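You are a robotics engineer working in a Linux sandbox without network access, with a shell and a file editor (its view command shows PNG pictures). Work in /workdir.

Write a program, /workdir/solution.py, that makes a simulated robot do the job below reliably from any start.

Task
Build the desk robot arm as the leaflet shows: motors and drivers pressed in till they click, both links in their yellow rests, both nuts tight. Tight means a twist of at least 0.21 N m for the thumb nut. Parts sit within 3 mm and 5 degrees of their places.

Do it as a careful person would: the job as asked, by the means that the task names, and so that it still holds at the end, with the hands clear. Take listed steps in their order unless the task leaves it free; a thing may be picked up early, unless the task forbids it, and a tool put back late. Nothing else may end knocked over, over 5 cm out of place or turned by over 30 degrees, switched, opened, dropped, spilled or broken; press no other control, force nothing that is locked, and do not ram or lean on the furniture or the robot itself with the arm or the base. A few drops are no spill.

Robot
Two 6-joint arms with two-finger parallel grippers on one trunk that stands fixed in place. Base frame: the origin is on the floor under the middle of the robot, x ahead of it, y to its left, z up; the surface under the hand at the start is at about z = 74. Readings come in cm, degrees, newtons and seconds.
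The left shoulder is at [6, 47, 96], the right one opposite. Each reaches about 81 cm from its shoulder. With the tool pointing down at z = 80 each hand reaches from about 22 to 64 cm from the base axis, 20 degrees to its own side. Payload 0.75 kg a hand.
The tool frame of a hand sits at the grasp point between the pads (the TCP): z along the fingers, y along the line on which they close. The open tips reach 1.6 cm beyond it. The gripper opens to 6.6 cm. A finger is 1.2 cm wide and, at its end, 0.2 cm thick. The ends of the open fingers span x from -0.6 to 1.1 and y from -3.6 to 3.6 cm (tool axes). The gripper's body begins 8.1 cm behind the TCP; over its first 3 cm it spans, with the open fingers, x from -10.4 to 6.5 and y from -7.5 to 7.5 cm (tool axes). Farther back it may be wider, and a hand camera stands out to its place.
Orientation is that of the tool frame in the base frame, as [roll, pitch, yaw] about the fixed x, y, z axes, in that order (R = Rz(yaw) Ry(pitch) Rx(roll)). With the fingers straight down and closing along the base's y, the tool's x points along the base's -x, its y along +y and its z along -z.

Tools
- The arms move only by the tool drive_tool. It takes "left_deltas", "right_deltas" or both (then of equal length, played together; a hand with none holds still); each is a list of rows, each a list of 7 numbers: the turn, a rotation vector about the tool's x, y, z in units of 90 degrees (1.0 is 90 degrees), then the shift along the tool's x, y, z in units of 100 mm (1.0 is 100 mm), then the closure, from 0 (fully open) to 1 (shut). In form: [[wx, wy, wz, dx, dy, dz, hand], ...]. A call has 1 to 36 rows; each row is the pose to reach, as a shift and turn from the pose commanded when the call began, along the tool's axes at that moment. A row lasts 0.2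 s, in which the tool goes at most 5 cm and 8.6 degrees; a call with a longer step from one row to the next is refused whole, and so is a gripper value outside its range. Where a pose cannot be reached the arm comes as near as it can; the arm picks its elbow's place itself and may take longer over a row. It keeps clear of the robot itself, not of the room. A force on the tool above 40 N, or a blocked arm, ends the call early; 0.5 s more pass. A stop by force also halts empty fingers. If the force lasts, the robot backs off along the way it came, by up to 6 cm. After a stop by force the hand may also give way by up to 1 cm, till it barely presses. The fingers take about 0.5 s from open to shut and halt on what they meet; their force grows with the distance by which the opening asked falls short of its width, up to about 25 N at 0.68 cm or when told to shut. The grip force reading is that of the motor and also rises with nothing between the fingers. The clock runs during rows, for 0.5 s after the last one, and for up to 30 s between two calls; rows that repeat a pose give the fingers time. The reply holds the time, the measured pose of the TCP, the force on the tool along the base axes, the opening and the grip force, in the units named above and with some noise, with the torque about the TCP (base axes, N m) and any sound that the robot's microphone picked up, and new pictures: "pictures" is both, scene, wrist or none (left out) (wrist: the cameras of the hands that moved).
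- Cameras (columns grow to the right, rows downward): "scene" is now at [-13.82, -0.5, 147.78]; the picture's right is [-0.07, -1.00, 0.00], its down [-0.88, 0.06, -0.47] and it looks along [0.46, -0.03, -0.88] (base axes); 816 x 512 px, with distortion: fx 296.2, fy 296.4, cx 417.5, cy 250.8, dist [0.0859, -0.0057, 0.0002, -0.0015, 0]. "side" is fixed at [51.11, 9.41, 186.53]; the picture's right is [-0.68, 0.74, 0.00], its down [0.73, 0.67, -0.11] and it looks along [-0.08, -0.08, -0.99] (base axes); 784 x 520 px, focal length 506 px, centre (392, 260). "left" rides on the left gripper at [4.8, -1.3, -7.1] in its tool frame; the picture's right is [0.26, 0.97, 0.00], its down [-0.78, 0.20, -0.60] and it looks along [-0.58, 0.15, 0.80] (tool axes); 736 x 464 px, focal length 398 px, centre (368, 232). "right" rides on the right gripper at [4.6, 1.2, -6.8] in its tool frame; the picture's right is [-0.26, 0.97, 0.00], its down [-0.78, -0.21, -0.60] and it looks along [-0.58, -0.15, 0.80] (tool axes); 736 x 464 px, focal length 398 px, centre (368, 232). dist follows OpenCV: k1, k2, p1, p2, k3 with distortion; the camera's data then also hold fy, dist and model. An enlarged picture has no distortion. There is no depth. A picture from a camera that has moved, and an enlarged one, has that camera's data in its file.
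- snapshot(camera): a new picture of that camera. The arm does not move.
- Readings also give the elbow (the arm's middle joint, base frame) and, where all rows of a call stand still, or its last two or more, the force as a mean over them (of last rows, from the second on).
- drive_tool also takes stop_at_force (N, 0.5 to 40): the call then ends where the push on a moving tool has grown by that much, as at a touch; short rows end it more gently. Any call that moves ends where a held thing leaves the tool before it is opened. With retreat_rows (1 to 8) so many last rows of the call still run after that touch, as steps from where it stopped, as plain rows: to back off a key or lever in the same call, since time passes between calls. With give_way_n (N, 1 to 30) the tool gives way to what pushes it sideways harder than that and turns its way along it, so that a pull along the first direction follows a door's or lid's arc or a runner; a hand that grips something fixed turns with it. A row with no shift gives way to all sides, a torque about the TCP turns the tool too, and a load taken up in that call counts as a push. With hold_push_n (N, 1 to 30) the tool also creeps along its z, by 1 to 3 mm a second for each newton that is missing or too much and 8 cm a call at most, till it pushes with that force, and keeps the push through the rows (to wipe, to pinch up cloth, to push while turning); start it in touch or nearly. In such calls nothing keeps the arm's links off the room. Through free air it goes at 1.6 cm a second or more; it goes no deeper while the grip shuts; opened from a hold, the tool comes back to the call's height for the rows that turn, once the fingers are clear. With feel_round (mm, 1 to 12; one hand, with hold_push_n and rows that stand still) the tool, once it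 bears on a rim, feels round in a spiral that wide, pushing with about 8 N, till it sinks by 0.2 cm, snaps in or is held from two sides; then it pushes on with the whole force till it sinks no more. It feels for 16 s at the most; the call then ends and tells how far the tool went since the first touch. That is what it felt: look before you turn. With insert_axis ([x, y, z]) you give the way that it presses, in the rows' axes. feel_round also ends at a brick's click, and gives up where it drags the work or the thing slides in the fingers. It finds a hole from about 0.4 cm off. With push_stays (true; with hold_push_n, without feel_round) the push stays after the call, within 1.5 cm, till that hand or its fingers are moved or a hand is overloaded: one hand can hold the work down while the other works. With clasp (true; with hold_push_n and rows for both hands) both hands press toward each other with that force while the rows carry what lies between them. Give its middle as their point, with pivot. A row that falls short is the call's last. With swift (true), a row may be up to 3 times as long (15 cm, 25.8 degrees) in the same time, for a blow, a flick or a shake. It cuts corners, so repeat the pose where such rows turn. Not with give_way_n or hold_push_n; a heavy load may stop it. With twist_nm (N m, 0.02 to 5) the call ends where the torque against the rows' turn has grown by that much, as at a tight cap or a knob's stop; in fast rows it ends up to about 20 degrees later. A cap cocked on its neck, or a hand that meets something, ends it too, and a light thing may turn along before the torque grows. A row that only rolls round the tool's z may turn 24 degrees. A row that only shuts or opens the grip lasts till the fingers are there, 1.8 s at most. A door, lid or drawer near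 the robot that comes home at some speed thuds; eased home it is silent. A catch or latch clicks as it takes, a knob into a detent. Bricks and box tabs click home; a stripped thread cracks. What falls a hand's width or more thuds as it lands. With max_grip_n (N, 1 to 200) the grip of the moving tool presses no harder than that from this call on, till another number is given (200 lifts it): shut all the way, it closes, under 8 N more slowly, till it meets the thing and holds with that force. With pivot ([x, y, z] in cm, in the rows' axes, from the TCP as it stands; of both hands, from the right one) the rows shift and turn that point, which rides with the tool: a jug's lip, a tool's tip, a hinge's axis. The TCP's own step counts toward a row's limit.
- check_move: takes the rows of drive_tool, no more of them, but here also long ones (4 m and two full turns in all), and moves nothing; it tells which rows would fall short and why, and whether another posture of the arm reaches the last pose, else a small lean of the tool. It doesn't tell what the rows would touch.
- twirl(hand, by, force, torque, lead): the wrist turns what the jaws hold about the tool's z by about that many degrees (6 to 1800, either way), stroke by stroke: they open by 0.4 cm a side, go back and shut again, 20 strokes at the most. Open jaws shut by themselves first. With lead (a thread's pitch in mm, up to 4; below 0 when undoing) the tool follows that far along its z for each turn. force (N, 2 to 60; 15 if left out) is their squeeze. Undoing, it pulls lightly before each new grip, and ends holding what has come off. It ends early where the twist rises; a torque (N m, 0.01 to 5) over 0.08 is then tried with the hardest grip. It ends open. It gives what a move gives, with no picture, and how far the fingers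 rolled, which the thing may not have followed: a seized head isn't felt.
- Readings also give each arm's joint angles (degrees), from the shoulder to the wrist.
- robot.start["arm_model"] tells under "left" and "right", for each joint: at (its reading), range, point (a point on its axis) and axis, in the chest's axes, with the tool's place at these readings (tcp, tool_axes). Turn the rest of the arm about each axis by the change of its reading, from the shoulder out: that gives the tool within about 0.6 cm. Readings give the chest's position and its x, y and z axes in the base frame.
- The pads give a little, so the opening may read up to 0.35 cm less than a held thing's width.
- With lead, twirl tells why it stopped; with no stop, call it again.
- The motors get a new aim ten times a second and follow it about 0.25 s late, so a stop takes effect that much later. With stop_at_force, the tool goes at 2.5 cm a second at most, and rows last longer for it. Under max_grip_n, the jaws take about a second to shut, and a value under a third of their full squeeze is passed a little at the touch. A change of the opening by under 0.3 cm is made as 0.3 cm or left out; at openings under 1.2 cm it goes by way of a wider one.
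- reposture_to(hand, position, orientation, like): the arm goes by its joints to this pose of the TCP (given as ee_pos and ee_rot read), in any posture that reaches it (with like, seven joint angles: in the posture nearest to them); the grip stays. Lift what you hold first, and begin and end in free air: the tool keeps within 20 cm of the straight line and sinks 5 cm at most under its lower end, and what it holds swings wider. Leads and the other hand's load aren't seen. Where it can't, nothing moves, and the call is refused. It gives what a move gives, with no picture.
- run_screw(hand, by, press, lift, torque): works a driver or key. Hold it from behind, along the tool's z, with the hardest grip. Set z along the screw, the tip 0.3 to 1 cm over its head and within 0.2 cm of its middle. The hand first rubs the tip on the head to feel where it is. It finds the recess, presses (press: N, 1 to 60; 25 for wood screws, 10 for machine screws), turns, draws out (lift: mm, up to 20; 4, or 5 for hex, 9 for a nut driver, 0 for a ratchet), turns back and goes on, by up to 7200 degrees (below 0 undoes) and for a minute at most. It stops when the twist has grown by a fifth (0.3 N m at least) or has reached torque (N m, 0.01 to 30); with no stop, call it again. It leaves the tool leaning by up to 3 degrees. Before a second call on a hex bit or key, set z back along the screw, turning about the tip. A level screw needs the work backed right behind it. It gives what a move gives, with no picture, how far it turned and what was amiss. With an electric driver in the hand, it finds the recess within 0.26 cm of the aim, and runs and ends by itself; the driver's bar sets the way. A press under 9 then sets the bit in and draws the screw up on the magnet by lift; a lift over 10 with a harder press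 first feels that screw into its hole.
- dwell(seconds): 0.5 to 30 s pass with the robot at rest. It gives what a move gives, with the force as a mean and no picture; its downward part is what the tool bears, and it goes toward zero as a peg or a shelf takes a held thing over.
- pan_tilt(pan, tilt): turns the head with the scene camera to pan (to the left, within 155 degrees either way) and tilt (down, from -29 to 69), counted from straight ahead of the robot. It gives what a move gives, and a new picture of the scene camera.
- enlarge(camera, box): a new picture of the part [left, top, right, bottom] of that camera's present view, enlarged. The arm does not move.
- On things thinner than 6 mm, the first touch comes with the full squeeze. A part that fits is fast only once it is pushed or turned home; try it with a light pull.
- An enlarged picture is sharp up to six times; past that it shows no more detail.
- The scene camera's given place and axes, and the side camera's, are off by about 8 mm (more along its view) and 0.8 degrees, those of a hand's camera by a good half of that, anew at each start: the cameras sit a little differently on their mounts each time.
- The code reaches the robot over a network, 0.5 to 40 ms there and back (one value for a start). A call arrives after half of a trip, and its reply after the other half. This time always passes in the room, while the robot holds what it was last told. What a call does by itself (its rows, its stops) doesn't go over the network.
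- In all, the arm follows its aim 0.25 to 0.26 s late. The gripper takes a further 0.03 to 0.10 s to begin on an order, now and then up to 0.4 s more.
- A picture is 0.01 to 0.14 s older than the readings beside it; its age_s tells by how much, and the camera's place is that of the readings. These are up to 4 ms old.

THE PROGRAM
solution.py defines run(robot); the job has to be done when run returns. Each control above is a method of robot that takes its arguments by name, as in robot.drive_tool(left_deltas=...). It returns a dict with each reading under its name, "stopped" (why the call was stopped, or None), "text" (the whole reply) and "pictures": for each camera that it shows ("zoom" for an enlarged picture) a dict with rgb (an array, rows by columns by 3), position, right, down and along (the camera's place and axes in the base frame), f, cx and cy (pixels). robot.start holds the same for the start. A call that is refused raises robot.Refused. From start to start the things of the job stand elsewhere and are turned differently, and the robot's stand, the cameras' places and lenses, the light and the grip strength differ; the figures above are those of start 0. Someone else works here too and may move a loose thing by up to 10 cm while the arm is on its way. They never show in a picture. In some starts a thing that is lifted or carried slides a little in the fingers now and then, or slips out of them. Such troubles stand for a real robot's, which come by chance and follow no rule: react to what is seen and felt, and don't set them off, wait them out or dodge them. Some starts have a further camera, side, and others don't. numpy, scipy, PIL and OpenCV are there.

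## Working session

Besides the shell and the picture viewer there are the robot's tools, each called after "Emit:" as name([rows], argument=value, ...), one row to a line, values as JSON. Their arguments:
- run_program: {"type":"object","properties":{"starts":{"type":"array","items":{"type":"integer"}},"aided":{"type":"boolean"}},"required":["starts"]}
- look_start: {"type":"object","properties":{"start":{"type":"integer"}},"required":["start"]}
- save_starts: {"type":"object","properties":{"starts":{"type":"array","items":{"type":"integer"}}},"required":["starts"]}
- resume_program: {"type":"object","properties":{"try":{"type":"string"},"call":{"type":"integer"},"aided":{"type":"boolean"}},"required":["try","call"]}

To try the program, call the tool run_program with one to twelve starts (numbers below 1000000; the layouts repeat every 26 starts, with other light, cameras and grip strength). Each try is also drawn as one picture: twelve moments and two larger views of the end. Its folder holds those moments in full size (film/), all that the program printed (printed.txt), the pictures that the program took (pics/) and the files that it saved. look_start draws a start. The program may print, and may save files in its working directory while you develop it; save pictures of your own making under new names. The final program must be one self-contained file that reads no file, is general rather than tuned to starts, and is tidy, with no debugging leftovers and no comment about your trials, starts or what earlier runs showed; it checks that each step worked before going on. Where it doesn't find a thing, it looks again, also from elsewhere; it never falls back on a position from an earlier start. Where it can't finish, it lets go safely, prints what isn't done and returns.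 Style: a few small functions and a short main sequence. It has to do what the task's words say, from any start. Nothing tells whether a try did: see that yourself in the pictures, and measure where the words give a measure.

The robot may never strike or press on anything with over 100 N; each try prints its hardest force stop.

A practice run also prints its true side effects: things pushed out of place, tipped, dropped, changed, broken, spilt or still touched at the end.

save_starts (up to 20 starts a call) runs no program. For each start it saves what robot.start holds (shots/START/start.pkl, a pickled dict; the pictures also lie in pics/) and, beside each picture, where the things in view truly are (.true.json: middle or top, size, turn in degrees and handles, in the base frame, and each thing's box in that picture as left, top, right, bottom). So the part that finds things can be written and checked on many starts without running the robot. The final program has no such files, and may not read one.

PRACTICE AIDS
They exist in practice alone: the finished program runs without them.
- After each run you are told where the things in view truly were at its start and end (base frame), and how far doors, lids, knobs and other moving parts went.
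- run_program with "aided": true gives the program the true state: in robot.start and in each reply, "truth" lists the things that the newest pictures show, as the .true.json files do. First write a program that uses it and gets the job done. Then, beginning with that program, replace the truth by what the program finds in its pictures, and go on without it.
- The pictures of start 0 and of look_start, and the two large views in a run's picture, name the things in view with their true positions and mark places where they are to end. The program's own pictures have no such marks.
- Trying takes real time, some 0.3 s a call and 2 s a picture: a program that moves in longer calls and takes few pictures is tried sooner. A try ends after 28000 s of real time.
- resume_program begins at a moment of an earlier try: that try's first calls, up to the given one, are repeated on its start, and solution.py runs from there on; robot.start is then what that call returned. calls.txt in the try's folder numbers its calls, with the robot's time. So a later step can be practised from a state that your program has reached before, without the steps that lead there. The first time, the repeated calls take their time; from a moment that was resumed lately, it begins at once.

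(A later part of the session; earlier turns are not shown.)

```bash
cd /workdir; cat src/d_arm.py src/e_calib.py src/f_find.py
```

```text
# ---------------------------------------------------------------- the arms

class Mishap(Exception):
    """Something went wrong that a new look and another try may mend."""


class Arm:
    """One arm. Its poses are true ones: the readings, corrected by the offsets that calibrate() finds."""

    PLAY = np.array([0.15, 1.1, 0.35, 0.12, 0.2, 0.13])  # degrees by which friction holds each joint back
    STIFFNESS = np.array([165, 175, 420, 65, 105, 17])  # N m per radian

    def __init__(self, robot, side):
        self.robot, self.side = robot, side
        model = robot.start["arm_model"][side]
        shoulder, elbow, wrist, tcp = np.array([*(model["point"][i] for i in (1, 3, 5)), model["tcp"]])
        self.shoulder = shoulder + np.round(robot.start["chest position"], 1)
        self.upper, self.fore, self.hand = np.linalg.norm([elbow - shoulder, wrist - elbow, tcp - wrist], axis=1)
        bend = np.degrees(np.arccos((elbow - shoulder)[2] / self.upper)) - model["at"][1]
        self.limits = np.array(model["range"])[[0, 1, 3, 4, 5, 6]] + np.array([[0, bend, -bend, 0, 0, 0]]).T
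        self.offsets, self.slack, self.lead = np.zeros((3, 6))
        self.closure, self.load, self.clicked = 0.0, None, False
        self.read(robot.start)
        self.given_mount = inv(self.tool) @ camera_pose(robot.start["pictures"][side])
        self.mount = self.seen_mount = self.find_mount(robot.start["pictures"][side])

    def forward(self, q):
        plane = turn(UP, q[0])
        fore = plane @ turn(Y, q[1] + q[2])
        axes = fore @ turn(UP, q[3]) @ turn(Y, q[4]) @ turn(UP, q[5])
        upper = plane @ turn(Y, q[1])[:, 2]
        return pose(self.shoulder + self.upper * upper + self.fore * fore[:, 2] + self.hand * axes[:, 2], axes=axes)

    def inverse(self, T):
        x, y, z = T[:3, 3] - self.hand * T[:3, 2] - self.shoulder
        cosine = (x * x + y * y + z * z - self.upper ** 2 - self.fore ** 2) / (2 * self.upper * self.fore)
        waist, elbow = np.arctan2(y, x), np.arccos(np.clip(cosine, -1, 1))
        lift = np.arctan2(np.hypot(x, y), z) - np.arctan2(self.fore * np.sin(elbow), self.upper + self.fore * np.cos(elbow))
        R = (turn(UP, waist / RAD) @ turn(Y, (lift + elbow) / RAD)).T @ T[:3, :3]
        return np.degrees([waist, lift, elbow, np.arctan2(R[1, 2], R[0, 2]), np.arccos(R[2, 2]), np.arctan2(R[2, 1], -R[2, 0])])

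    def leeway(self, T):
        """By how many degrees the joints stay clear of their ends and of a stretched elbow or wrist."""
        q = self.inverse(T) - self.offsets
        return min(*(self.limits[:, 1] - 3 - abs(q)), q[2] - 14, q[2] + self.offsets[2] - 14, q[4] - 12, 120 - abs(q[3]))

    def within_reach(self, T):
        wrist = T[:3, 3] - self.hand * T[:3, 2] - self.shoulder
        excess = np.linalg.norm(wrist) - 0.995 * (self.upper + self.fore)
        return pose(-unit(wrist * [1, 1, 0]) * 1.1 * max(excess, 0)) @ T

    def read(self, reply):
        self.reply = reply
        axes = Rotation.from_euler("xyz", reply[self.side + "_ee_rot"], degrees=True).as_matrix()
        self.joints = self.inverse(pose(reply[self.side + "_ee_pos"], axes=axes))
        self.opening = reply[self.side + "_opening"]
        self.clicked |= any(line.startswith("heard") and ("snap" in line or "click" in line) for line in reply["text"].splitlines())

    @property
    def tool(self):
        return self.forward(self.joints + self.offsets)

    def rows(self, path):
        """The rows for these poses. Each joint is led by the lag that its friction gives it."""
        aims, before = [self.forward(self.joints + self.lead)], self.joints + self.lead - self.slack
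        for T in path:
            q = self.inverse(T) - self.offsets
            self.slack = np.clip(self.slack + (q - before) * self.PLAY / 0.04, -self.PLAY, self.PLAY)
            aims += self.line(aims[-1], self.forward(q + self.slack), 4.1)
            before = q
        return [self.row(aim) for aim in aims[1:]], before + self.slack

    def row(self, aim):
        step = untwist(inv(self.forward(self.joints + self.lead)) @ aim)
        return [*map(float, step[3:] / (90 * RAD)), *map(float, step[:3] / 10), self.closure]

    def drive(self, rows, aim, touching=False, **options):
        """Run the rows and note how far the command now leads the joints; in touch, that is what presses."""
        before = self.joints
        self.read(self.robot.drive_tool(**{self.side + "_deltas": rows}, pictures="none", **options))
        self.lead = aim - self.joints
        if self.reply["stopped"]:
            self.slack, self.lead = np.zeros((2, 6))
        elif not touching:
            sliding = self.slack / self.PLAY * (self.joints - before) > 0.2
            self.slack = self.lead = np.where(sliding, self.slack, np.clip(self.lead, -self.PLAY, self.PLAY))
        if self.load and self.opening < self.load.grip.width - 0.7:
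            raise Mishap(f"the {self.load.kind.name} slipped out of the fingers")
        if self.reply["stopped"] and not touching:
            raise Mishap(self.reply["stopped"])

    def line(self, a, b, pace):
        shift, spin = b[:3, 3] - a[:3, 3], Rotation.from_matrix(a[:3, :3].T @ b[:3, :3]).as_rotvec(degrees=True)
        n = int(max(np.linalg.norm(shift) / pace, np.linalg.norm(spin) / (2 * pace))) + 1
        return [pose(a[:3, 3] + shift * i / n, axes=a[:3, :3] @ turn(spin, i / n)) for i in range(1, n + 1)]

    def sweep(self, a, b, pace):
        """Poses from a to b along which the wrist goes straight and the hand turns as its joints allow."""
        p, q = self.inverse(a), self.inverse(b)
        wrists = [T[:3, 3] - self.hand * T[:3, 2] for T in (a, b)]
        leans = [Rotation.from_matrix((turn(UP, j[0]) @ DOWN).T @ T[:3, :3] @ turn(UP, -j[5])).as_rotvec() for T, j in ((a, p), (b, q))]
        for n in range(1, 200):
            path = []
            for k in np.arange(n + 1) / n:
                wrist = wrists[0] + k * (wrists[1] - wrists[0])
                waist = np.degrees(np.arctan2(*(wrist - self.shoulder)[1::-1]))
                axes = turn(UP, waist) @ DOWN @ turn(leans[0] + k * (leans[1] - leans[0]), 1 / RAD) @ turn(UP, p[5] + k * (q[5] - p[5]))
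                path.append(pose(wrist + self.hand * axes[:, 2], axes=axes))
            if all(len(self.line(u, v, pace)) == 1 for u, v in zip(path, path[1:])):
                return path[1:]

    def follow(self, path, **options):
        for first in range(0, len(path), 18):
            self.drive(*self.rows(path[first:first + 18]), **options)

    def move(self, goal, pace=2.0, **options):
        self.follow(self.line(self.forward(self.joints + self.lead - self.slack + self.offsets), goal, pace), **options)

    def miss(self, goal):
        error = untwist(inv(self.tool) @ goal)
        return np.linalg.norm(error[:3]) + 4 * np.linalg.norm(error[3:])

    def settle(self, goal, within=0.15):
        for _ in range(5):
            if self.miss(goal) < within:
                break
            self.move(goal, 0.7)

    def levers(self, point):
        """For a degree of each joint: how far a point that rides with the tool goes, and how far the tool turns."""
        about = pose(point)
        moved = [inv(about) @ self.forward(self.joints + self.offsets + step) @ inv(self.tool) @ about for step in np.eye(6) * 0.01]
        return np.array([untwist(T) for T in moved]) * 100 / [1, 1, 1, RAD, RAD, RAD]

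    def lead_through(self, leads, rest=0):
        aims = [self.forward(self.joints + lead) for lead in (self.lead, *leads)]
        rows = [self.row(T) for a, b in zip(aims, aims[1:]) for T in self.line(a, b, 1.5)]
        self.drive(rows + rows[-1:] * rest, self.joints + leads[-1], touching=True)

    def nudge(self, point, shift, spin):
        """Shift a point a little and spin the tool about the vertical. Waist and elbow, which stick most, keep still."""
        step = np.zeros(6)
        step[[1, 3, 4, 5]] = np.linalg.solve(self.levers(point)[np.ix_([1, 3, 4, 5], [0, 1, 2, 5])].T, [*shift, spin])
        self.lead_through([self.lead + step])

    def roll(self, degrees, **options):
        """Turn the last joint alone. Gives the twist that the hand then bears."""
        n = int(abs(degrees) / 20) + 1
        rows = [[0, 0, float(degrees * min(i, n) / n / 90), 0, 0, 0, self.closure] for i in range(1, n + 2)]
        self.drive(rows, self.joints + self.lead + np.eye(6)[5] * degrees, touching=True, **options)
        return self.reply[self.side + "_moment"][2]

    def press(self, force, sway=0.0, spin=0.0):
        """Lead each joint just so far that the fingertips bear straight down with this force, swaying and spinning to and fro first."""
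        levers, phases = self.levers(apply(self.tool, (0, 0, 1.6))), np.arange(24 * (sway > 0), -1, -1) * np.pi / 4
        forces = np.c_[sway * np.cos(phases) * (phases > 0), sway * np.sin(phases), np.full(len(phases), -force)]
        leads = forces @ levers[:, :3].T / (100 * RAD ** 2 * self.STIFFNESS)
        self.slack = np.zeros(6)
        self.lead_through(leads + np.outer(spin * np.sin(phases * 2 / 3), np.linalg.inv(levers)[5]), 1)

    def grip(self, opening, **options):
        self.closure = float(np.clip(1 - opening / 6.6, 0, 1))
        self.drive([[0, 0, 0, 0, 0, 0, self.closure]] * 2, self.joints + self.lead, touching=True, **options)

    def look(self):
        """A new view of the hand's camera, with the fingers masked."""
        aim = self.joints + self.lead
        self.read(self.robot.dwell(seconds=0.5))
        picture = self.robot.snapshot(camera=self.side)["pictures"][self.side]
        self.joints = self.inverse(camera_pose(picture) @ inv(self.given_mount))
        self.lead = aim - self.joints
        view = View(picture, self.tool @ self.mount)
        view.cover(fingers(self.opening), self.tool)
        return view

    def find_mount(self, picture):
        """The camera's true place on the hand, from where the fingers show."""
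        shape, spread = fingers(self.opening), (0.5, 0.5, 0.5, 0.25, 0.25, 0.25)
        dark = View(picture, np.eye(4))
        dark.rgb, dark.smooth = np.clip(dark.rgb, 40, 110), np.clip(dark.smooth, 40, 110)
        given = inv(self.given_mount)
        T = max((slide(dark, shape, pose(unit(given[:3, 3]) * d) @ given, 90, 3, 3) for d in np.arange(-2.1, 2.2, 0.3)),
                key=lambda found: found[0])[1]
        T = refine([dark], shape, T, spread, given, (8, 6, 4)).pose
        return inv(refine([View(picture, np.eye(4))], shape, T, spread, given, (3, 2, 2)).pose)
# ---------------------------------------------------------------- calibration

Sighting = namedtuple("Sighting", "arm joints round fit")

# Views of the base from far and from near: the spot on its long axis, the hand's roll and lean, the camera's height.
FAR_VIEWS = ((0, 0, 0, 24), (0, -55, 0, 22), (0, 55, 0, 22), (0, 0, 22, 22), (0, 30, -12, 31), (0, -30, 10, 31))
NEAR_VIEWS = ((8, 0, 0, 20), (6, 80, 0, 20), (-2, 25, 8, 21), (0, -30, 0, 21), (6, -80, 0, 20))


def upright(place, yaw=0.0, lean=0.0):
    """A tool pose whose camera looks toward yaw, with the fingers leaning that way from straight down."""
    return pose(place, axes=turn(UP, yaw) @ turn(Y, -lean) @ DOWN)


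def bearing_to(arm, place):
    return np.degrees(np.arctan2(place[1] - arm.shoulder[1], place[0] - arm.shoulder[0]))


def viewpoint(arm, spot, roll, lean, height):
    """The tool's pose for a look at the spot, as nearly as the arm reaches."""
    goal = upright((0, 0, 0), bearing_to(arm, spot) + roll, lean)
    camera = goal @ arm.mount
    goal[:3, 3] = spot + camera[:3, 2] * height / camera[2, 2] - camera[:3, 3]
    for _ in range(25):
        goal[:2, 3] += unit(arm.shoulder[:2] - goal[:2, 3]) * (arm.leeway(goal) < 6)
    return goal


def fit_arms(arms, sightings, bases):
    """Find the joint offsets and camera mounts with which each round of sightings shows one base lying on the table."""
    places = np.array([[*T[:2, 3], yaw_of(T)] for T in bases])

    def unpack(x):
        return x[:24].reshape(2, 12), [pose((*place[:2], TABLE), place[2]) for place in x[24:].reshape(-1, 3)]

    def misses(x):
        owns, poses = unpack(x)
        errors = [(x[24:] - places.ravel()) / 10, (owns / np.repeat([3, 3, 0.03, 0.004], 3)).ravel()]
        for arm, joints, k, fit in sightings:
            own = owns[arms.index(arm)]
            seen = inv(arm.forward(joints + own[:6]) @ arm.seen_mount @ twist(own[6:])) @ poses[k]
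            doubt = 0.25 * np.linalg.inv(fit.information) + np.diag([0.03] * 3 + [0.0015] * 3) ** 2
            errors.append(np.linalg.solve(np.linalg.cholesky(doubt), untwist(inv(fit.pose) @ seen)))
        return np.concatenate(errors)

    guess = np.concatenate([np.r_[arm.offsets, untwist(inv(arm.seen_mount) @ arm.mount)] for arm in arms] + [places.ravel()])
    owns, poses = unpack(least_squares(misses, guess, loss="soft_l1", f_scale=2, x_scale="jac", max_nfev=30).x)
    for arm, own in zip(arms, owns):
        arm.offsets, arm.mount = own[:6], arm.seen_mount @ twist(own[6:])
    return poses


def sight_base(view, guess):
    starts = [slide(view, BASE.shape, pose(UP * lift) @ guess @ pose(yaw=yaw), 72, 2.5, 3)
              for yaw in (-8, -4, 0, 4, 8) for lift in (-1, 1)]
    starts = [T for _, T in sorted(starts, key=lambda found: -found[0])[:4]]
    fits = [refine([view], BASE.shape, T, (3, 3, 3, 6, 6, 6), reaches=(14, 10, 8, 6, 4, 3, 2, 2)) for T in starts]
    fits.append(refine([view], BASE.shape, view.lowered(slide(view, BASE.shape, guess, 40)[1]), (3, 3, 3, 6, 6, 6)))
    return max(fits, key=lambda fit: fit.share)


def calibrate(bench, views):
    """Look at the bare base with each hand, and so learn where the hands truly are and where it lies."""
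    bench.bases.append(bench.base)
    for arm in bench.arms:
        bench.clear_for(arm)
        for along, *attitude in views:
            spot = apply(bench.base, (along * np.sign(bench.base[1, 0] * arm.shoulder[1]), 0, 0))
            travel(arm, bench.terrain(), viewpoint(arm, spot, *attitude))
            view = arm.look()
            fit = sight_base(view, bench.base)
            note("  calib", arm.side, fit.share, fit.count, untwist(inv(bench.base) @ fit.pose) * [1, 1, 1, 57, 57, 57])  # DBG
            if fit.share > 0.55 and fit.count > 150:
                bench.sightings.append(Sighting(arm, arm.joints, len(bench.bases) - 1, fit._replace(pose=inv(view.camera) @ fit.pose)))
                bench.bases = fit_arms(bench.arms, bench.sightings, bench.bases)
                bench.base = bench.bases[-1]
        if sum(sighting.arm is arm for sighting in bench.sightings) < 3:
            raise Mishap(f"the {arm.side} hand does not see the base")
    bench.survey(trusted=True)
# ---------------------------------------------------------------- finding things on the table

def overview(robot):
    """The whole table as one sharp view, put together from enlarged pieces of the head camera's picture."""
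    whole = robot.pan_tilt(pan=0, tilt=49)["pictures"]["scene"]
    rgb, focal, centre = np.zeros((900, 2100, 3), np.uint8), 1150, np.array([1050, 420])
    half = whole["f"] * np.array([0.35, 0.22])
    for aim in ((-0.5, -0.13), (0.5, -0.13), (0, -0.13), (-0.6, 0.17), (0.6, 0.17), (0, 0.17)):
        middle = np.clip(whole["f"] * np.array(aim) + (whole["cx"], whole["cy"]), half, whole["rgb"].shape[1::-1] - half)
        piece = robot.enlarge(camera="scene", box=[*map(int, middle - half), *map(int, middle + half)])["pictures"]["zoom"]
        scale = focal / piece["f"]
        shift = centre - scale * np.array([piece["cx"], piece["cy"]]) + (scale - 1) / 2
        cv2.warpAffine(piece["rgb"], np.c_[scale * np.eye(2), shift], (2100, 900), rgb, cv2.INTER_CUBIC, cv2.BORDER_TRANSPARENT)
    return View({"rgb": rgb, "f": focal, "cx": centre[0], "cy": centre[1]}, camera_pose(piece))


def read_table(view):
    """The view's colours relative to the bare table's, and the outline of the table in the view."""
    small = cv2.resize(view.rgb, None, fx=0.1, fy=0.1, interpolation=cv2.INTER_AREA)
    v, u = np.mgrid[-1:1:small.shape[0] * 1j, -1:1:small.shape[1] * 1j]
    terms = np.dstack([u ** i * v ** j for i in range(3) for j in range(3 - i)])
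    middle = (abs(u) < 0.45) & (abs(v - 0.15) < 0.3)
    plain = np.median(small[middle], axis=0)
    for _ in range(8):
        labels = cv2.connectedComponents((abs(small / plain - 1).max(2) < 0.1).astype(np.uint8), connectivity=4)[1]
        bare = labels == 1 + np.bincount(labels[middle], minlength=2)[1:].argmax()
        plain = np.maximum(terms @ np.linalg.lstsq(terms[bare], small[bare], rcond=None)[0], 40).astype(np.float32)
    colours = cv2.cvtColor(view.smooth / cv2.resize(plain, view.mask.shape[::-1]), cv2.COLOR_RGB2HSV)
    colours[..., 0] = (colours[..., 0] + 30) % 360 - 30
    return colours, cv2.convexHull(np.argwhere(bare)[:, ::-1] * 10 + 5)[:, 0]


def on_table(view, pixels):
    rays = np.c_[(pixels - view.centre) / view.focal, np.ones(len(pixels))] @ view.camera[:3, :3].T
    return view.camera[:3, 3] + rays * (TABLE - view.camera[2, 3]) / rays[:, 2:]


def scatter(corners, n, evenness):
    return np.random.default_rng(0).dirichlet(np.full(len(corners), evenness), n) @ corners


def likely_places(view, shade, kind):
    """Poses on the table in which the thing would fill a patch of its colour, with their scores."""
    body = max(kind.shape.lumps, key=lambda lump: np.ptp(lump[:, :2], axis=0).sum())
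    middle, extent = body.mean(0) * [1, 1, 0], np.ptp(body[:, :2], axis=0)
    inside, rim, step = scatter(body - middle, 60, 2 / len(body)), Shape(), 0.3 + extent.max() / 50
    rim.loop(rect(*(extent + 4 * step), 0), 2 * step)
    spots = np.mgrid[18:86:step, -72:72:step, TABLE:TABLE + 1].reshape(3, -1).T
    spots = spots[sample(cv2.blur(shade, (21, 21)), view.project(spots + body[:, 2].mean() * UP))[:, 0] > 0.12]
    places = []
    for yaw in np.arange(-kind.period / 2, kind.period / 2, min(kind.period / 3, 15, 100 / extent.max())) if len(spots) else ():
        T = pose(yaw=yaw)
        front = rim.edges[apply(T, rim.edges[:, 3:6])[:, 1] < 0.3, :3]
        filled, spilt = (sample(shade, view.project(spots[:, None] + apply(T, p))).mean((1, 2)) for p in (inside, front))
        match = filled - 0.6 * spilt
        for _ in range(3):
            best = spots[match.argmax()]
            places.append((match.max(), pose(best) @ T @ pose(-middle)))
            match = match * (np.linalg.norm(spots - best, axis=1) > 0.7 * extent.max())
    return sorted(places, key=lambda place: -place[0])[:24]


def search(view, colours, outline, kind, hints=()):
    """The pose of the likeliest thing of this kind on the uncovered part of the table, or None."""
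    shade = np.any([cv2.inRange(colours, *span) for span in kind.colours], axis=0) & (view.mask == 0)
    places = likely_places(view, cv2.blur(shade * cv2.fillConvexPoly(np.zeros(shade.shape, np.float32), outline, 1), (5, 5)), kind)
    places = [(match, *slide(view, kind.shape, T, 14)) for match, T in places + [(0.9, T) for T in hints] if match > 0.3]
    spread = (1, 1, 1, 0.8, 0.8, 8) if kind.name == "base" else (1, 1, 0.1, 0.3, 0.3, 8)
    fits = [(match, refine([view], kind.shape, T, spread, level(T), (8, 5, 3, 2, 2)))
            for match, _, T in sorted(places, key=lambda place: -place[0] - 2 * place[1])[:8]]
    fits = [(match / 2 + fit.share, fit.pose) for match, fit in fits if match > 0.45 and fit.share > 0.55]
    return max(fits, key=lambda found: found[0], default=(0, None))[1]
```

```bash
cd /workdir; cat src/g_plan.py src/h_bench.py src/i_hands.py
```

```text
# ---------------------------------------------------------------- planning

class Terrain:
    """The heights of all that stands on the table, widened by four margins."""

    MARGINS = (0.2, 0.4, 0.8, 2.4)

    def __init__(self, shape):
        heights = np.full((500, 800), TABLE, np.float32)
        for lump in sorted(shape.lumps, key=lambda lump: lump[:, 2].max()):
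            cv2.fillConvexPoly(heights, cv2.convexHull(self.cells(lump)[:, ::-1].copy()), float(lump[:, 2].max()))
        discs = [cv2.getStructuringElement(cv2.MORPH_ELLIPSE, (round(10 * margin) + 1,) * 2) for margin in self.MARGINS]
        self.maps = np.array([cv2.dilate(heights, disc) + 0.6 * margin for disc, margin in zip(discs, self.MARGINS)])

    def cells(self, points):
        return np.clip(5 * points[:, :2] + (0.5, 400.5), 0, (499, 799)).astype(np.int32)

    def gaps(self, points, margins=3):
        row, column = self.cells(points).T
        return points[:, 2] - self.maps[np.minimum(margins, 3), row, column]


def outposts(shape, n=90):
    """Points on the corners, edges and faces of a shape."""
    return np.vstack([np.r_[lump, scatter(lump, n, 1.2 / len(lump))] for lump in shape.lumps])


@cache
def hand_points(opening):
    """Points on the hand, and for each the number of the margin that it has to keep."""
    points = np.r_[outposts(fingers(opening)), outposts(hand_body())]
    return points, np.digitize(-points[:, 2], (1.0, 5.9))


def forearm_points(arm, T):
    q = arm.inverse(T)
    wrist, back = T[:3, 3] - arm.hand * T[:3, 2], -(turn(UP, q[0]) @ turn(Y, q[1] + q[2]))[:, 2]
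    return wrist + np.arange(0, 24, 1.5)[:, None] * back - 3.5 * UP


def grasp_of(grip, lean):
    """The tool's pose in the frame of the thing that it holds."""
    return grip.frame @ upright(UP * 0.5 * abs(np.sin(lean * RAD)), 0, lean) @ pose((-0.3, 0, -1.62))


BACK = pose((0, 0, -5))
Hold = namedtuple("Hold", "cost arm grip lean pose")


def holds(terrain, arm, kind, T, spare, rise=1.5, spin=0):
    """All ways in which the arm can hold the thing at T, open by spare, back away, and raise or spin it."""
    for grip in kind.grips:
        points, margins = hand_points(min(grip.width + spare, 6.6))
        for lean, yaw in product(kind.leans, np.arange(0, 360, kind.period)):
            alike, grasp = T @ pose(yaw=yaw), grasp_of(grip, lean)
            tool = alike @ grasp
            if arm.leeway(tool) < 0:
                continue
            near = [tool, tool @ pose((0, 0, -2))] + [alike @ pose(yaw=turned) @ grasp for turned in (-spin, spin) if spin]
            leeway = min(map(arm.leeway, near + [tool @ BACK, pose(UP * rise) @ tool]))
            if leeway < 0 or terrain.gaps(forearm_points(arm, tool)).min() < 0:
                continue
            if all(terrain.gaps(apply(P, points), margins).min() > 0 for P in near):
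                crowding = np.clip(-terrain.gaps(apply(tool, points), margins + 1), 0, 1).sum()
                askew = abs(wrap(yaw_of(alike @ grip.frame) - bearing_to(arm, T[:3, 3])))
                strain = max(8 - leeway, 0) + max(45 - arm.inverse(tool)[2], 0) / 7
                yield Hold(abs(lean) / 4 + strain + min(crowding / 2, 12) + askew / 40 + 2 * (not grip.fine), arm, grip, lean, alike)


def cheapest(options):
    """The best of these holds for each arm, grip and lean."""
    ranked = sorted(options, key=lambda hold: -hold.cost)
    return {(hold.arm.side, id(hold.grip), hold.lean): hold for hold in ranked}


def pair(takes, gives):
    """The cost of the best way to take a thing and give it up in one and the same hold, and these two holds."""
    return min(((takes[key].cost + gives[key].cost, takes[key], gives[key]) for key in takes.keys() & gives.keys()),
               key=lambda found: found[0], default=(np.inf, None, None))


def travel(arm, terrain, goal):
    """Go to the goal over all that lies between, no higher than needed."""
    points = hand_points(arm.opening)[0]
    if arm.load:
        points = np.r_[points, apply(arm.load.pose, outposts(arm.load.kind.shape))]
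    path = [arm.tool] + arm.sweep(arm.tool, goal, 2.2 if arm.load else 3.0)
    needs = np.array([-terrain.gaps(np.r_[apply(T, points), forearm_points(arm, T)]).min() for T in path])
    apart = np.maximum(abs(np.arange(len(path))[:, None] - np.arange(len(path))) - 1, 0)
    lifts = np.maximum((needs - 1.2 * apart).max(1), 0)
    path = [arm.within_reach(pose(UP * lift) @ T) for T, lift in zip(path, lifts)]
    if lifts[0] > 0.1:
        arm.move(path[0])
    arm.follow(path[1:])
    if lifts[-1] > 0.1:
        arm.move(goal, 1.2)
# ---------------------------------------------------------------- what the robot knows

Thing = namedtuple("Thing", "kind pose")
Load = namedtuple("Load", "kind grip pose")
SEARCH_ORDER = (UPPER_LINK, FOREARM, BUSH, CUP, NUT, DRIVER, SMALL_GEAR, LARGE_GEAR, TALL_MOTOR, SHORT_MOTOR, BEARING)


class Bench:
    """The arms, the base with the parts built onto it (in its own frame), and the other things on the table."""

    def __init__(self, robot):
        self.robot = robot
        self.arms = [Arm(robot, side) for side in ("left", "right")]
        self.base = self.eye = self.table = self.block_back = None
        self.built, self.things, self.bases, self.sightings = {}, [], [], []

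    def seat(self, name):
        step = STEPS[name]
        return self.base @ self.built.get(step.parent, np.eye(4)) @ step.seat

    def lying(self, kind):
        return [thing for thing in self.things if thing.kind is kind]

    def assembly(self, root="base"):
        """The shape of all that is built, in the frame of root. Only root and what rides on it keep their edges."""
        back, riders = inv(self.built.get(root, np.eye(4))), {root}
        shape = Shape().join(BASE.shape, back, root == "base")
        for name, T in self.built.items():
            riders |= {name} if STEPS[name].parent in riders else set()
            shape.join(STEPS[name].kind.shape, back @ T, name in riders)
        return shape

    def terrain(self, without=()):
        shape = Shape().join(slab(18.5, 130, 9.5), pose((9.25, 0, TABLE)))
        if self.base is not None:
            shape.join(self.assembly(), self.base, edges=False)
        for kind, T in self.things:
            if kind not in without:
                shape.join(kind.shape, T, edges=False)
        return Terrain(shape)

    def park(self, *arms):
        for arm in arms:
            side = np.sign(arm.shoulder[1])
            goal = upright((30, 52 * side, 104), 12 * side)
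            if arm.miss(goal) > 5:
                travel(arm, self.terrain(), goal)

    def clear_for(self, arm):
        self.park(*(other for other in self.arms if other is not arm))

    def survey(self, trusted=False):
        """Find everything with the head camera. Where the base's pose is trusted, it corrects that camera's."""
        self.park(*self.arms)
        view = overview(self.robot)
        view.camera = view.camera if self.eye is None else self.eye
        colours, outline = read_table(view)
        seen = search(view, colours, outline, BASE._replace(shape=self.assembly()), [] if self.base is None else [self.base])
        if seen is None:
            raise Mishap("the base is not to be seen")
        self.base = self.base if trusted else view.lowered(seen)
        view.camera = self.base @ inv(seen) @ view.camera
        self.eye = view.camera if trusted else self.eye
        self.table, self.things = on_table(view, outline)[:, :2].astype(np.float32), []
        self.find_missing(view, colours, outline)

    def find_missing(self, view, colours, outline):
        view.cover(self.assembly(), self.base, 3)
        for kind, T in self.things:
            view.cover(kind.shape, T, 3)
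        wanted = [LEAFLET, BLOCK] + [step.kind for name, step in STEPS.items() if name not in self.built]
        for kind in (LEAFLET, BLOCK, *SEARCH_ORDER):
            for _ in range(sum(other is kind for other in wanted) - len(self.lying(kind))):
                T = search(view, colours, outline, kind)
                found = [] if T is None else [Thing(kind, T)]
                found += [Thing(ROD, T @ pose(0.4 * UP))] if found and kind is BLOCK and ROD in wanted else []
                for thing in found:
                    self.things.append(thing)
                    view.cover(thing.kind.shape, thing.pose, 3)
        note("survey", self.base[:2, 3], yaw_of(self.base), [k.name for k in SEARCH_ORDER + (LEAFLET, BLOCK) if len(self.lying(k)) < sum(w is k for w in wanted)])  # DBG

    def look_around(self, kind):
        """Search for a thing that the head does not see, with the hands' cameras and from several sides."""
        for (spot, roll), arm in product((((60, 33), -35), ((55, 12), 0), ((45, 40), 50)), self.arms[::-1]):
            if not self.lying(kind):
                side = np.sign(arm.shoulder[1])
                self.clear_for(arm)
                travel(arm, self.terrain(), viewpoint(arm, np.array([spot[0], spot[1] * side, TABLE]), roll * side, 0, 32))
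                view = arm.look()
                self.find_missing(view, *read_table(view))

    def sight(self, view, part="base"):
        """Correct the base's pose from a hand's view. Gives the pose in which that view shows a part on it."""
        shape = self.assembly()
        guesses = self.base, view.lowered(slide(view, shape, self.base, 24)[1])
        fit = max((refine([view], shape, level(T), (0.5, 0.5, 0.02, 0.1, 0.1, 2), reaches=(5, 3, 2, 2)) for T in guesses),
                  key=lambda fit: fit.share)
        note("  base", fit.share, fit.count, untwist(inv(level(self.base)) @ fit.pose)[:3])  # DBG
        if fit.share < 0.33:
            raise Mishap("the base is not where it was")
        self.base = fit.pose
        if part == "base":
            return self.base
        fit = refine([view], self.assembly(part), self.base @ self.built[part], (0.05, 0.05, 0.02, 0.1, 0.1, 0.5), reaches=(5, 3, 2, 2))
        note("  part", part, fit.share, fit.count, untwist(inv(self.base @ self.built[part]) @ fit.pose) * [1, 1, 1, 57, 57, 57])  # DBG
        return fit.pose if fit.share > 0.35 else self.base @ self.built[part]
# ---------------------------------------------------------------- taking and setting down

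def take(bench, thing, hold):
    """Look at the thing on the way in, grip it and lift it clear."""
    arm, kind, grasp, T = hold.arm, thing.kind, grasp_of(hold.grip, hold.lean), hold.pose
    note("take", kind.name, arm.side, hold.lean, T[:2, 3])  # DBG
    bench.clear_for(arm)
    arm.grip(hold.grip.width + 2.2)
    travel(arm, bench.terrain(), T @ grasp @ BACK)
    for reach, onward in ((40, pose((0, 0, -2))), (16, np.eye(4))):
        view = arm.look()
        fit = refine([view], kind.shape, slide(view, kind.shape, T, reach)[1], (1, 1, 0.1, 0.4, 0.4, 8), level(T, hold.pose[2, 3]))
        note("  seen", fit.share, fit.count, untwist(inv(T) @ fit.pose) * [1, 1, 1, 57, 57, 57]); keep(view, kind.shape, fit.pose)  # DBG
        if fit.share < 0.45:
            raise Mishap(f"the {kind.name} is not where it was")
        T = level(fit.pose, fit.pose[2, 3])
        arm.move(T @ grasp @ onward, 1.0)
    arm.settle(T @ grasp)
    arm.grip(0)
    if abs(arm.opening - hold.grip.width + 0.1) > 0.35:
        raise Mishap(f"the fingers did not close on the {kind.name} as they should")
    held = inv(arm.tool) @ T
    arm.load = Load(kind, hold.grip, pose(-Y * (held @ hold.grip.frame)[1, 3]) @ held)
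    bench.things = [other for other in bench.things if other is not thing and not (kind is BLOCK and other.kind is ROD)]
    arm.move(pose(UP * clearing(kind)) @ arm.tool, 0.8)


def clearing(kind):
    """How far a thing has to rise to be free of what it stands in."""
    return 3.6 if kind is ROD else 1.2


def sight_load(arm):
    """Find how the held thing sits in the fingers. The view comes back with that thing covered."""
    kind, grip, held = arm.load
    view, shape = arm.look(), Shape().join(kind.shape, inv(grip.frame))
    guess = arm.tool @ held @ grip.frame
    starts = [slide(view, shape, guess @ pose(axes=turn(Y, tilt)), 30)[1] for tilt in (0, -6, 6, -13, 13, -21, 21, -30, 30)]
    fit = max((refine([view], shape, T, (0.3, 0.03, 0.2, 0.7, 10, 2), guess, (6, 4, 3, 2, 2)) for T in [guess] + starts),
              key=lambda fit: fit.share * np.sqrt(fit.count) * (1 - np.linalg.norm(untwist(inv(guess) @ fit.pose)) / 4))
    note("  load", fit.share, fit.count, untwist(inv(guess) @ fit.pose) * [1, 1, 1, 57, 57, 57]); keep(view, shape, fit.pose)  # DBG
    if fit.share > 0.4:
        arm.load = Load(kind, grip, inv(arm.tool) @ fit.pose @ inv(grip.frame))
    view.cover(kind.shape, arm.tool @ arm.load.pose)
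    return view


def let_go(arm):
    """Ease off, open the fingers and back away. Gives the pose in which the thing was left."""
    arm.press(0)
    load, arm.load = arm.load, None
    T = arm.tool @ load.pose
    arm.grip(load.grip.width + 1.0)
    arm.move(arm.tool @ pose((0, 0, -2)), 0.7)
    arm.move(arm.tool @ pose((0, 0, -3)))
    return T


def set_down(bench, arm, T):
    kind = arm.load.kind
    travel(arm, bench.terrain(), pose(UP * (clearing(kind) + 0.3)) @ T @ inv(arm.load.pose))
    sight_load(arm)
    arm.move(pose(-0.15 * UP) @ T @ inv(arm.load.pose), 0.5, touching=True)
    bench.things.append(Thing(kind, level(let_go(arm), T[2, 3])))


def crowds(points, shape, T, gap):
    """Whether one of the points comes within gap of the shape."""
    local = apply(inv(T), points)
    return any(((local @ faces[:, :3].T + faces[:, 3]).max(1) < gap).any() for faces in shape.faces)


def free_poses(bench, terrain, kind, spot, swept):
    """The poses, about this spot, in which the thing would lie on the table well away from all else."""
    points = outposts(kind.shape, 30)
    middle = (points.min(0) + points.max(0)) / 2 * [1, 1, 0]
    for yaw in np.arange(0, kind.period, 30):
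        T = pose(spot, yaw) @ pose(-middle)
        around = apply(T, points + unit((points - middle) * [1, 1, 0])) * [1, 1, 0] + (TABLE + 1.5) * UP
        inside = min(cv2.pointPolygonTest(bench.table, tuple(map(float, p[:2])), True) for p in around[::4])
        if inside > 2 and terrain.gaps(around).min() > 0 and not crowds(swept, kind.shape, T, 3):
            yield T


def ways_to_take(terrain, arms, thing):
    return cheapest(hold for arm in arms for hold in holds(terrain, arm, thing.kind, thing.pose, 2.2, clearing(thing.kind)))


def plan_shift(bench, thing, onward=None, swept=np.zeros((0, 3))):
    """The cost and the two holds for moving the thing to a free spot: off the swept points, and handy for an onward hold."""
    terrain, best, tried = bench.terrain(without=[ROD] * (thing.kind is BLOCK)), (np.inf, None, None), 0
    takes = ways_to_take(terrain, bench.arms, thing)
    takers, givers = ({hold.arm for hold in options.values()} for options in (takes, onward or takes))

    def remoteness(spot):
        return sum(max(min(np.linalg.norm((spot - arm.shoulder)[:2]) for arm in arms) - near, 0)
                   for arms, near in ((takers, 62 if thing.kind is BLOCK else 52), (givers, 52))) + 0.1 * np.linalg.norm(spot - thing.pose[:3, 3])

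    for spot in sorted(np.mgrid[27:63:3, -57:58:3, TABLE:TABLE + 1].reshape(3, -1).T, key=remoteness) if takes else ():
        for T in free_poses(bench, terrain, thing.kind, spot, swept):
            cost, first, second = pair(takes, ways_to_take(terrain, takers, Thing(thing.kind, T)))
            if first:
                again = ways_to_take(terrain, givers, Thing(ROD, T @ pose(0.4 * UP)) if thing.kind is BLOCK else Thing(thing.kind, T))
                cost += pair(again, onward or again)[0] + 0.05 * np.linalg.norm(spot - thing.pose[:3, 3])
            best = min(best, (cost, first, second), key=lambda found: found[0])
            tried += min(30 / thing.kind.period, 1)
        if tried > (12 if best[1] else 80):
            break
    return best


def carry(bench, thing, hold, deliver):
    """Take the thing and deliver it. If that fails with the thing still in hand, it goes back where it was."""
    arm = hold.arm
    try:
        take(bench, thing, hold)
        deliver()
    except Mishap:
        if arm.load and arm.opening > arm.load.grip.width - 0.7:
            set_down(bench, arm, hold.pose)
        raise


def shift(bench, thing, first, second):
    note("shift to", second.pose[:2, 3])  # DBG
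    carry(bench, thing, first, lambda: set_down(bench, first.arm, second.pose))


# ---------------------------------------------------------------- drawing the base within reach

def drag_hold(bench, terrain, arm, handle, path):
    """The hold on a handle of the base that gets farthest along the path: how far, the grip, and the tool's pose on the base."""
    options = []
    for hold in holds(terrain, arm, handle[0], bench.base @ handle[1], 2.0):
        grasp = inv(bench.base) @ hold.pose @ grasp_of(hold.grip, hold.lean)
        reach = next((i for i, T in enumerate(path) if arm.leeway(T @ grasp) < 0), len(path))
        options.append((hold.cost + 2 * hold.grip.width - reach, reach, arm, hold.grip, grasp))
    return min(options, key=lambda option: option[0], default=(0, 0))[1:]


def plan_drag(bench, goal):
    """The base's path and the holds for it: one for each arm, or at first one alone on the end that is out of reach."""
    terrain, path = bench.terrain(without=SEARCH_ORDER), bench.arms[0].line(bench.base, goal, 0.5)
    handles = sorted(HANDLES, key=lambda handle: -(bench.base @ handle[1])[1, 3])
    team = [drag_hold(bench, terrain, arm, handle, path) for arm, handle in zip(bench.arms, handles)]
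    weak = int(team[1][0] < team[0][0])
    if team[weak][0] < min(4, len(path)):
        path = path[:16]
        team = [drag_hold(bench, terrain, bench.arms[1 - weak], handles[weak], path)]
    if team[0][0] == 0:
        raise Mishap("the base is out of reach")
    return path[:min(member[0] for member in team)], [member[1:] for member in team]


def swept_points(bench, path, team):
    points = np.vstack([np.mgrid[-15:15.1:1.5, -7:7.1:1.4, 1:2].reshape(3, -1).T]
                       + [apply(grasp @ back, hand_points(6)[0][::2]) for _, _, grasp in team for back in (np.eye(4), BACK)])
    return np.vstack([apply(T, points) for T in [bench.base, *path[::-3]]])


def drag(bench, path, team):
    for arm, grip, grasp in team:
        arm.grip(grip.width + 2.0)
        travel(arm, bench.terrain(), bench.base @ grasp @ BACK)
        bench.sight(arm.look())
        arm.move(bench.base @ grasp, 1.2)
        arm.settle(bench.base @ grasp)
        arm.grip(0)
    arms = [member[0] for member in team]
    for first in range(0, len(path), 16):
        plans = [arm.rows([pose(-0.2 * UP) @ T @ grasp for T in path[first:first + 16]]) for arm, _, grasp in team]
        n = max(len(rows) for rows, _ in plans)
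        deltas = {arm.side + "_deltas": rows + rows[-1:] * (n - len(rows)) for arm, (rows, _) in zip(arms, plans)}
        reply = bench.robot.drive_tool(**deltas, pictures="none")
        for arm, (_, aim) in zip(arms, plans):
            arm.read(reply)
            arm.slack, arm.lead = np.zeros((2, 6)) if reply["stopped"] else (arm.slack, aim - arm.joints)
        note("  drag", [(reply[a.side + "_wrist_force"], a.opening) for a in arms], reply["stopped"])  # DBG
        if reply["stopped"]:
            break
    arm, _, grasp = max(team, key=lambda member: member[0].opening - member[1].width)
    bench.base = level(arm.tool @ inv(grasp))
    for arm in arms:
        arm.press(0)
    for arm, grip, _ in team:
        arm.grip(grip.width + 2.0)
        arm.move(arm.tool @ BACK, 1.2)


def draw_near(bench):
    """Clear the way and draw the base to where both arms can work on it from above."""
    for _ in range(20):
        goal = pose((max(36, bench.table[:, 0].min() + 8.5), -2, TABLE), 90 * np.sign(yaw_of(bench.base)))
        if np.linalg.norm(bench.base[:2, 3] - goal[:2, 3]) < 2 and abs(yaw_of(inv(goal) @ bench.base)) < 8:
            return
        path, team = plan_drag(bench, goal)
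        swept = swept_points(bench, bench.arms[0].line(bench.base, goal, 0.5), team)
        in_way = [thing for thing in bench.things if thing.kind in SEARCH_ORDER and crowds(swept, thing.kind.shape, thing.pose, 1.5)]
        for thing in in_way:
            cost, first, second = plan_shift(bench, thing, swept=swept)
            if first:
                shift(bench, thing, first, second)
                break
        else:
            note("drag", len(path), [(a.side, g.width) for a, g, _ in team], len(in_way))  # DBG
            bench.park(*bench.arms)
            drag(bench, path, team)
            bench.survey()
    raise Mishap("the base does not come near")
```

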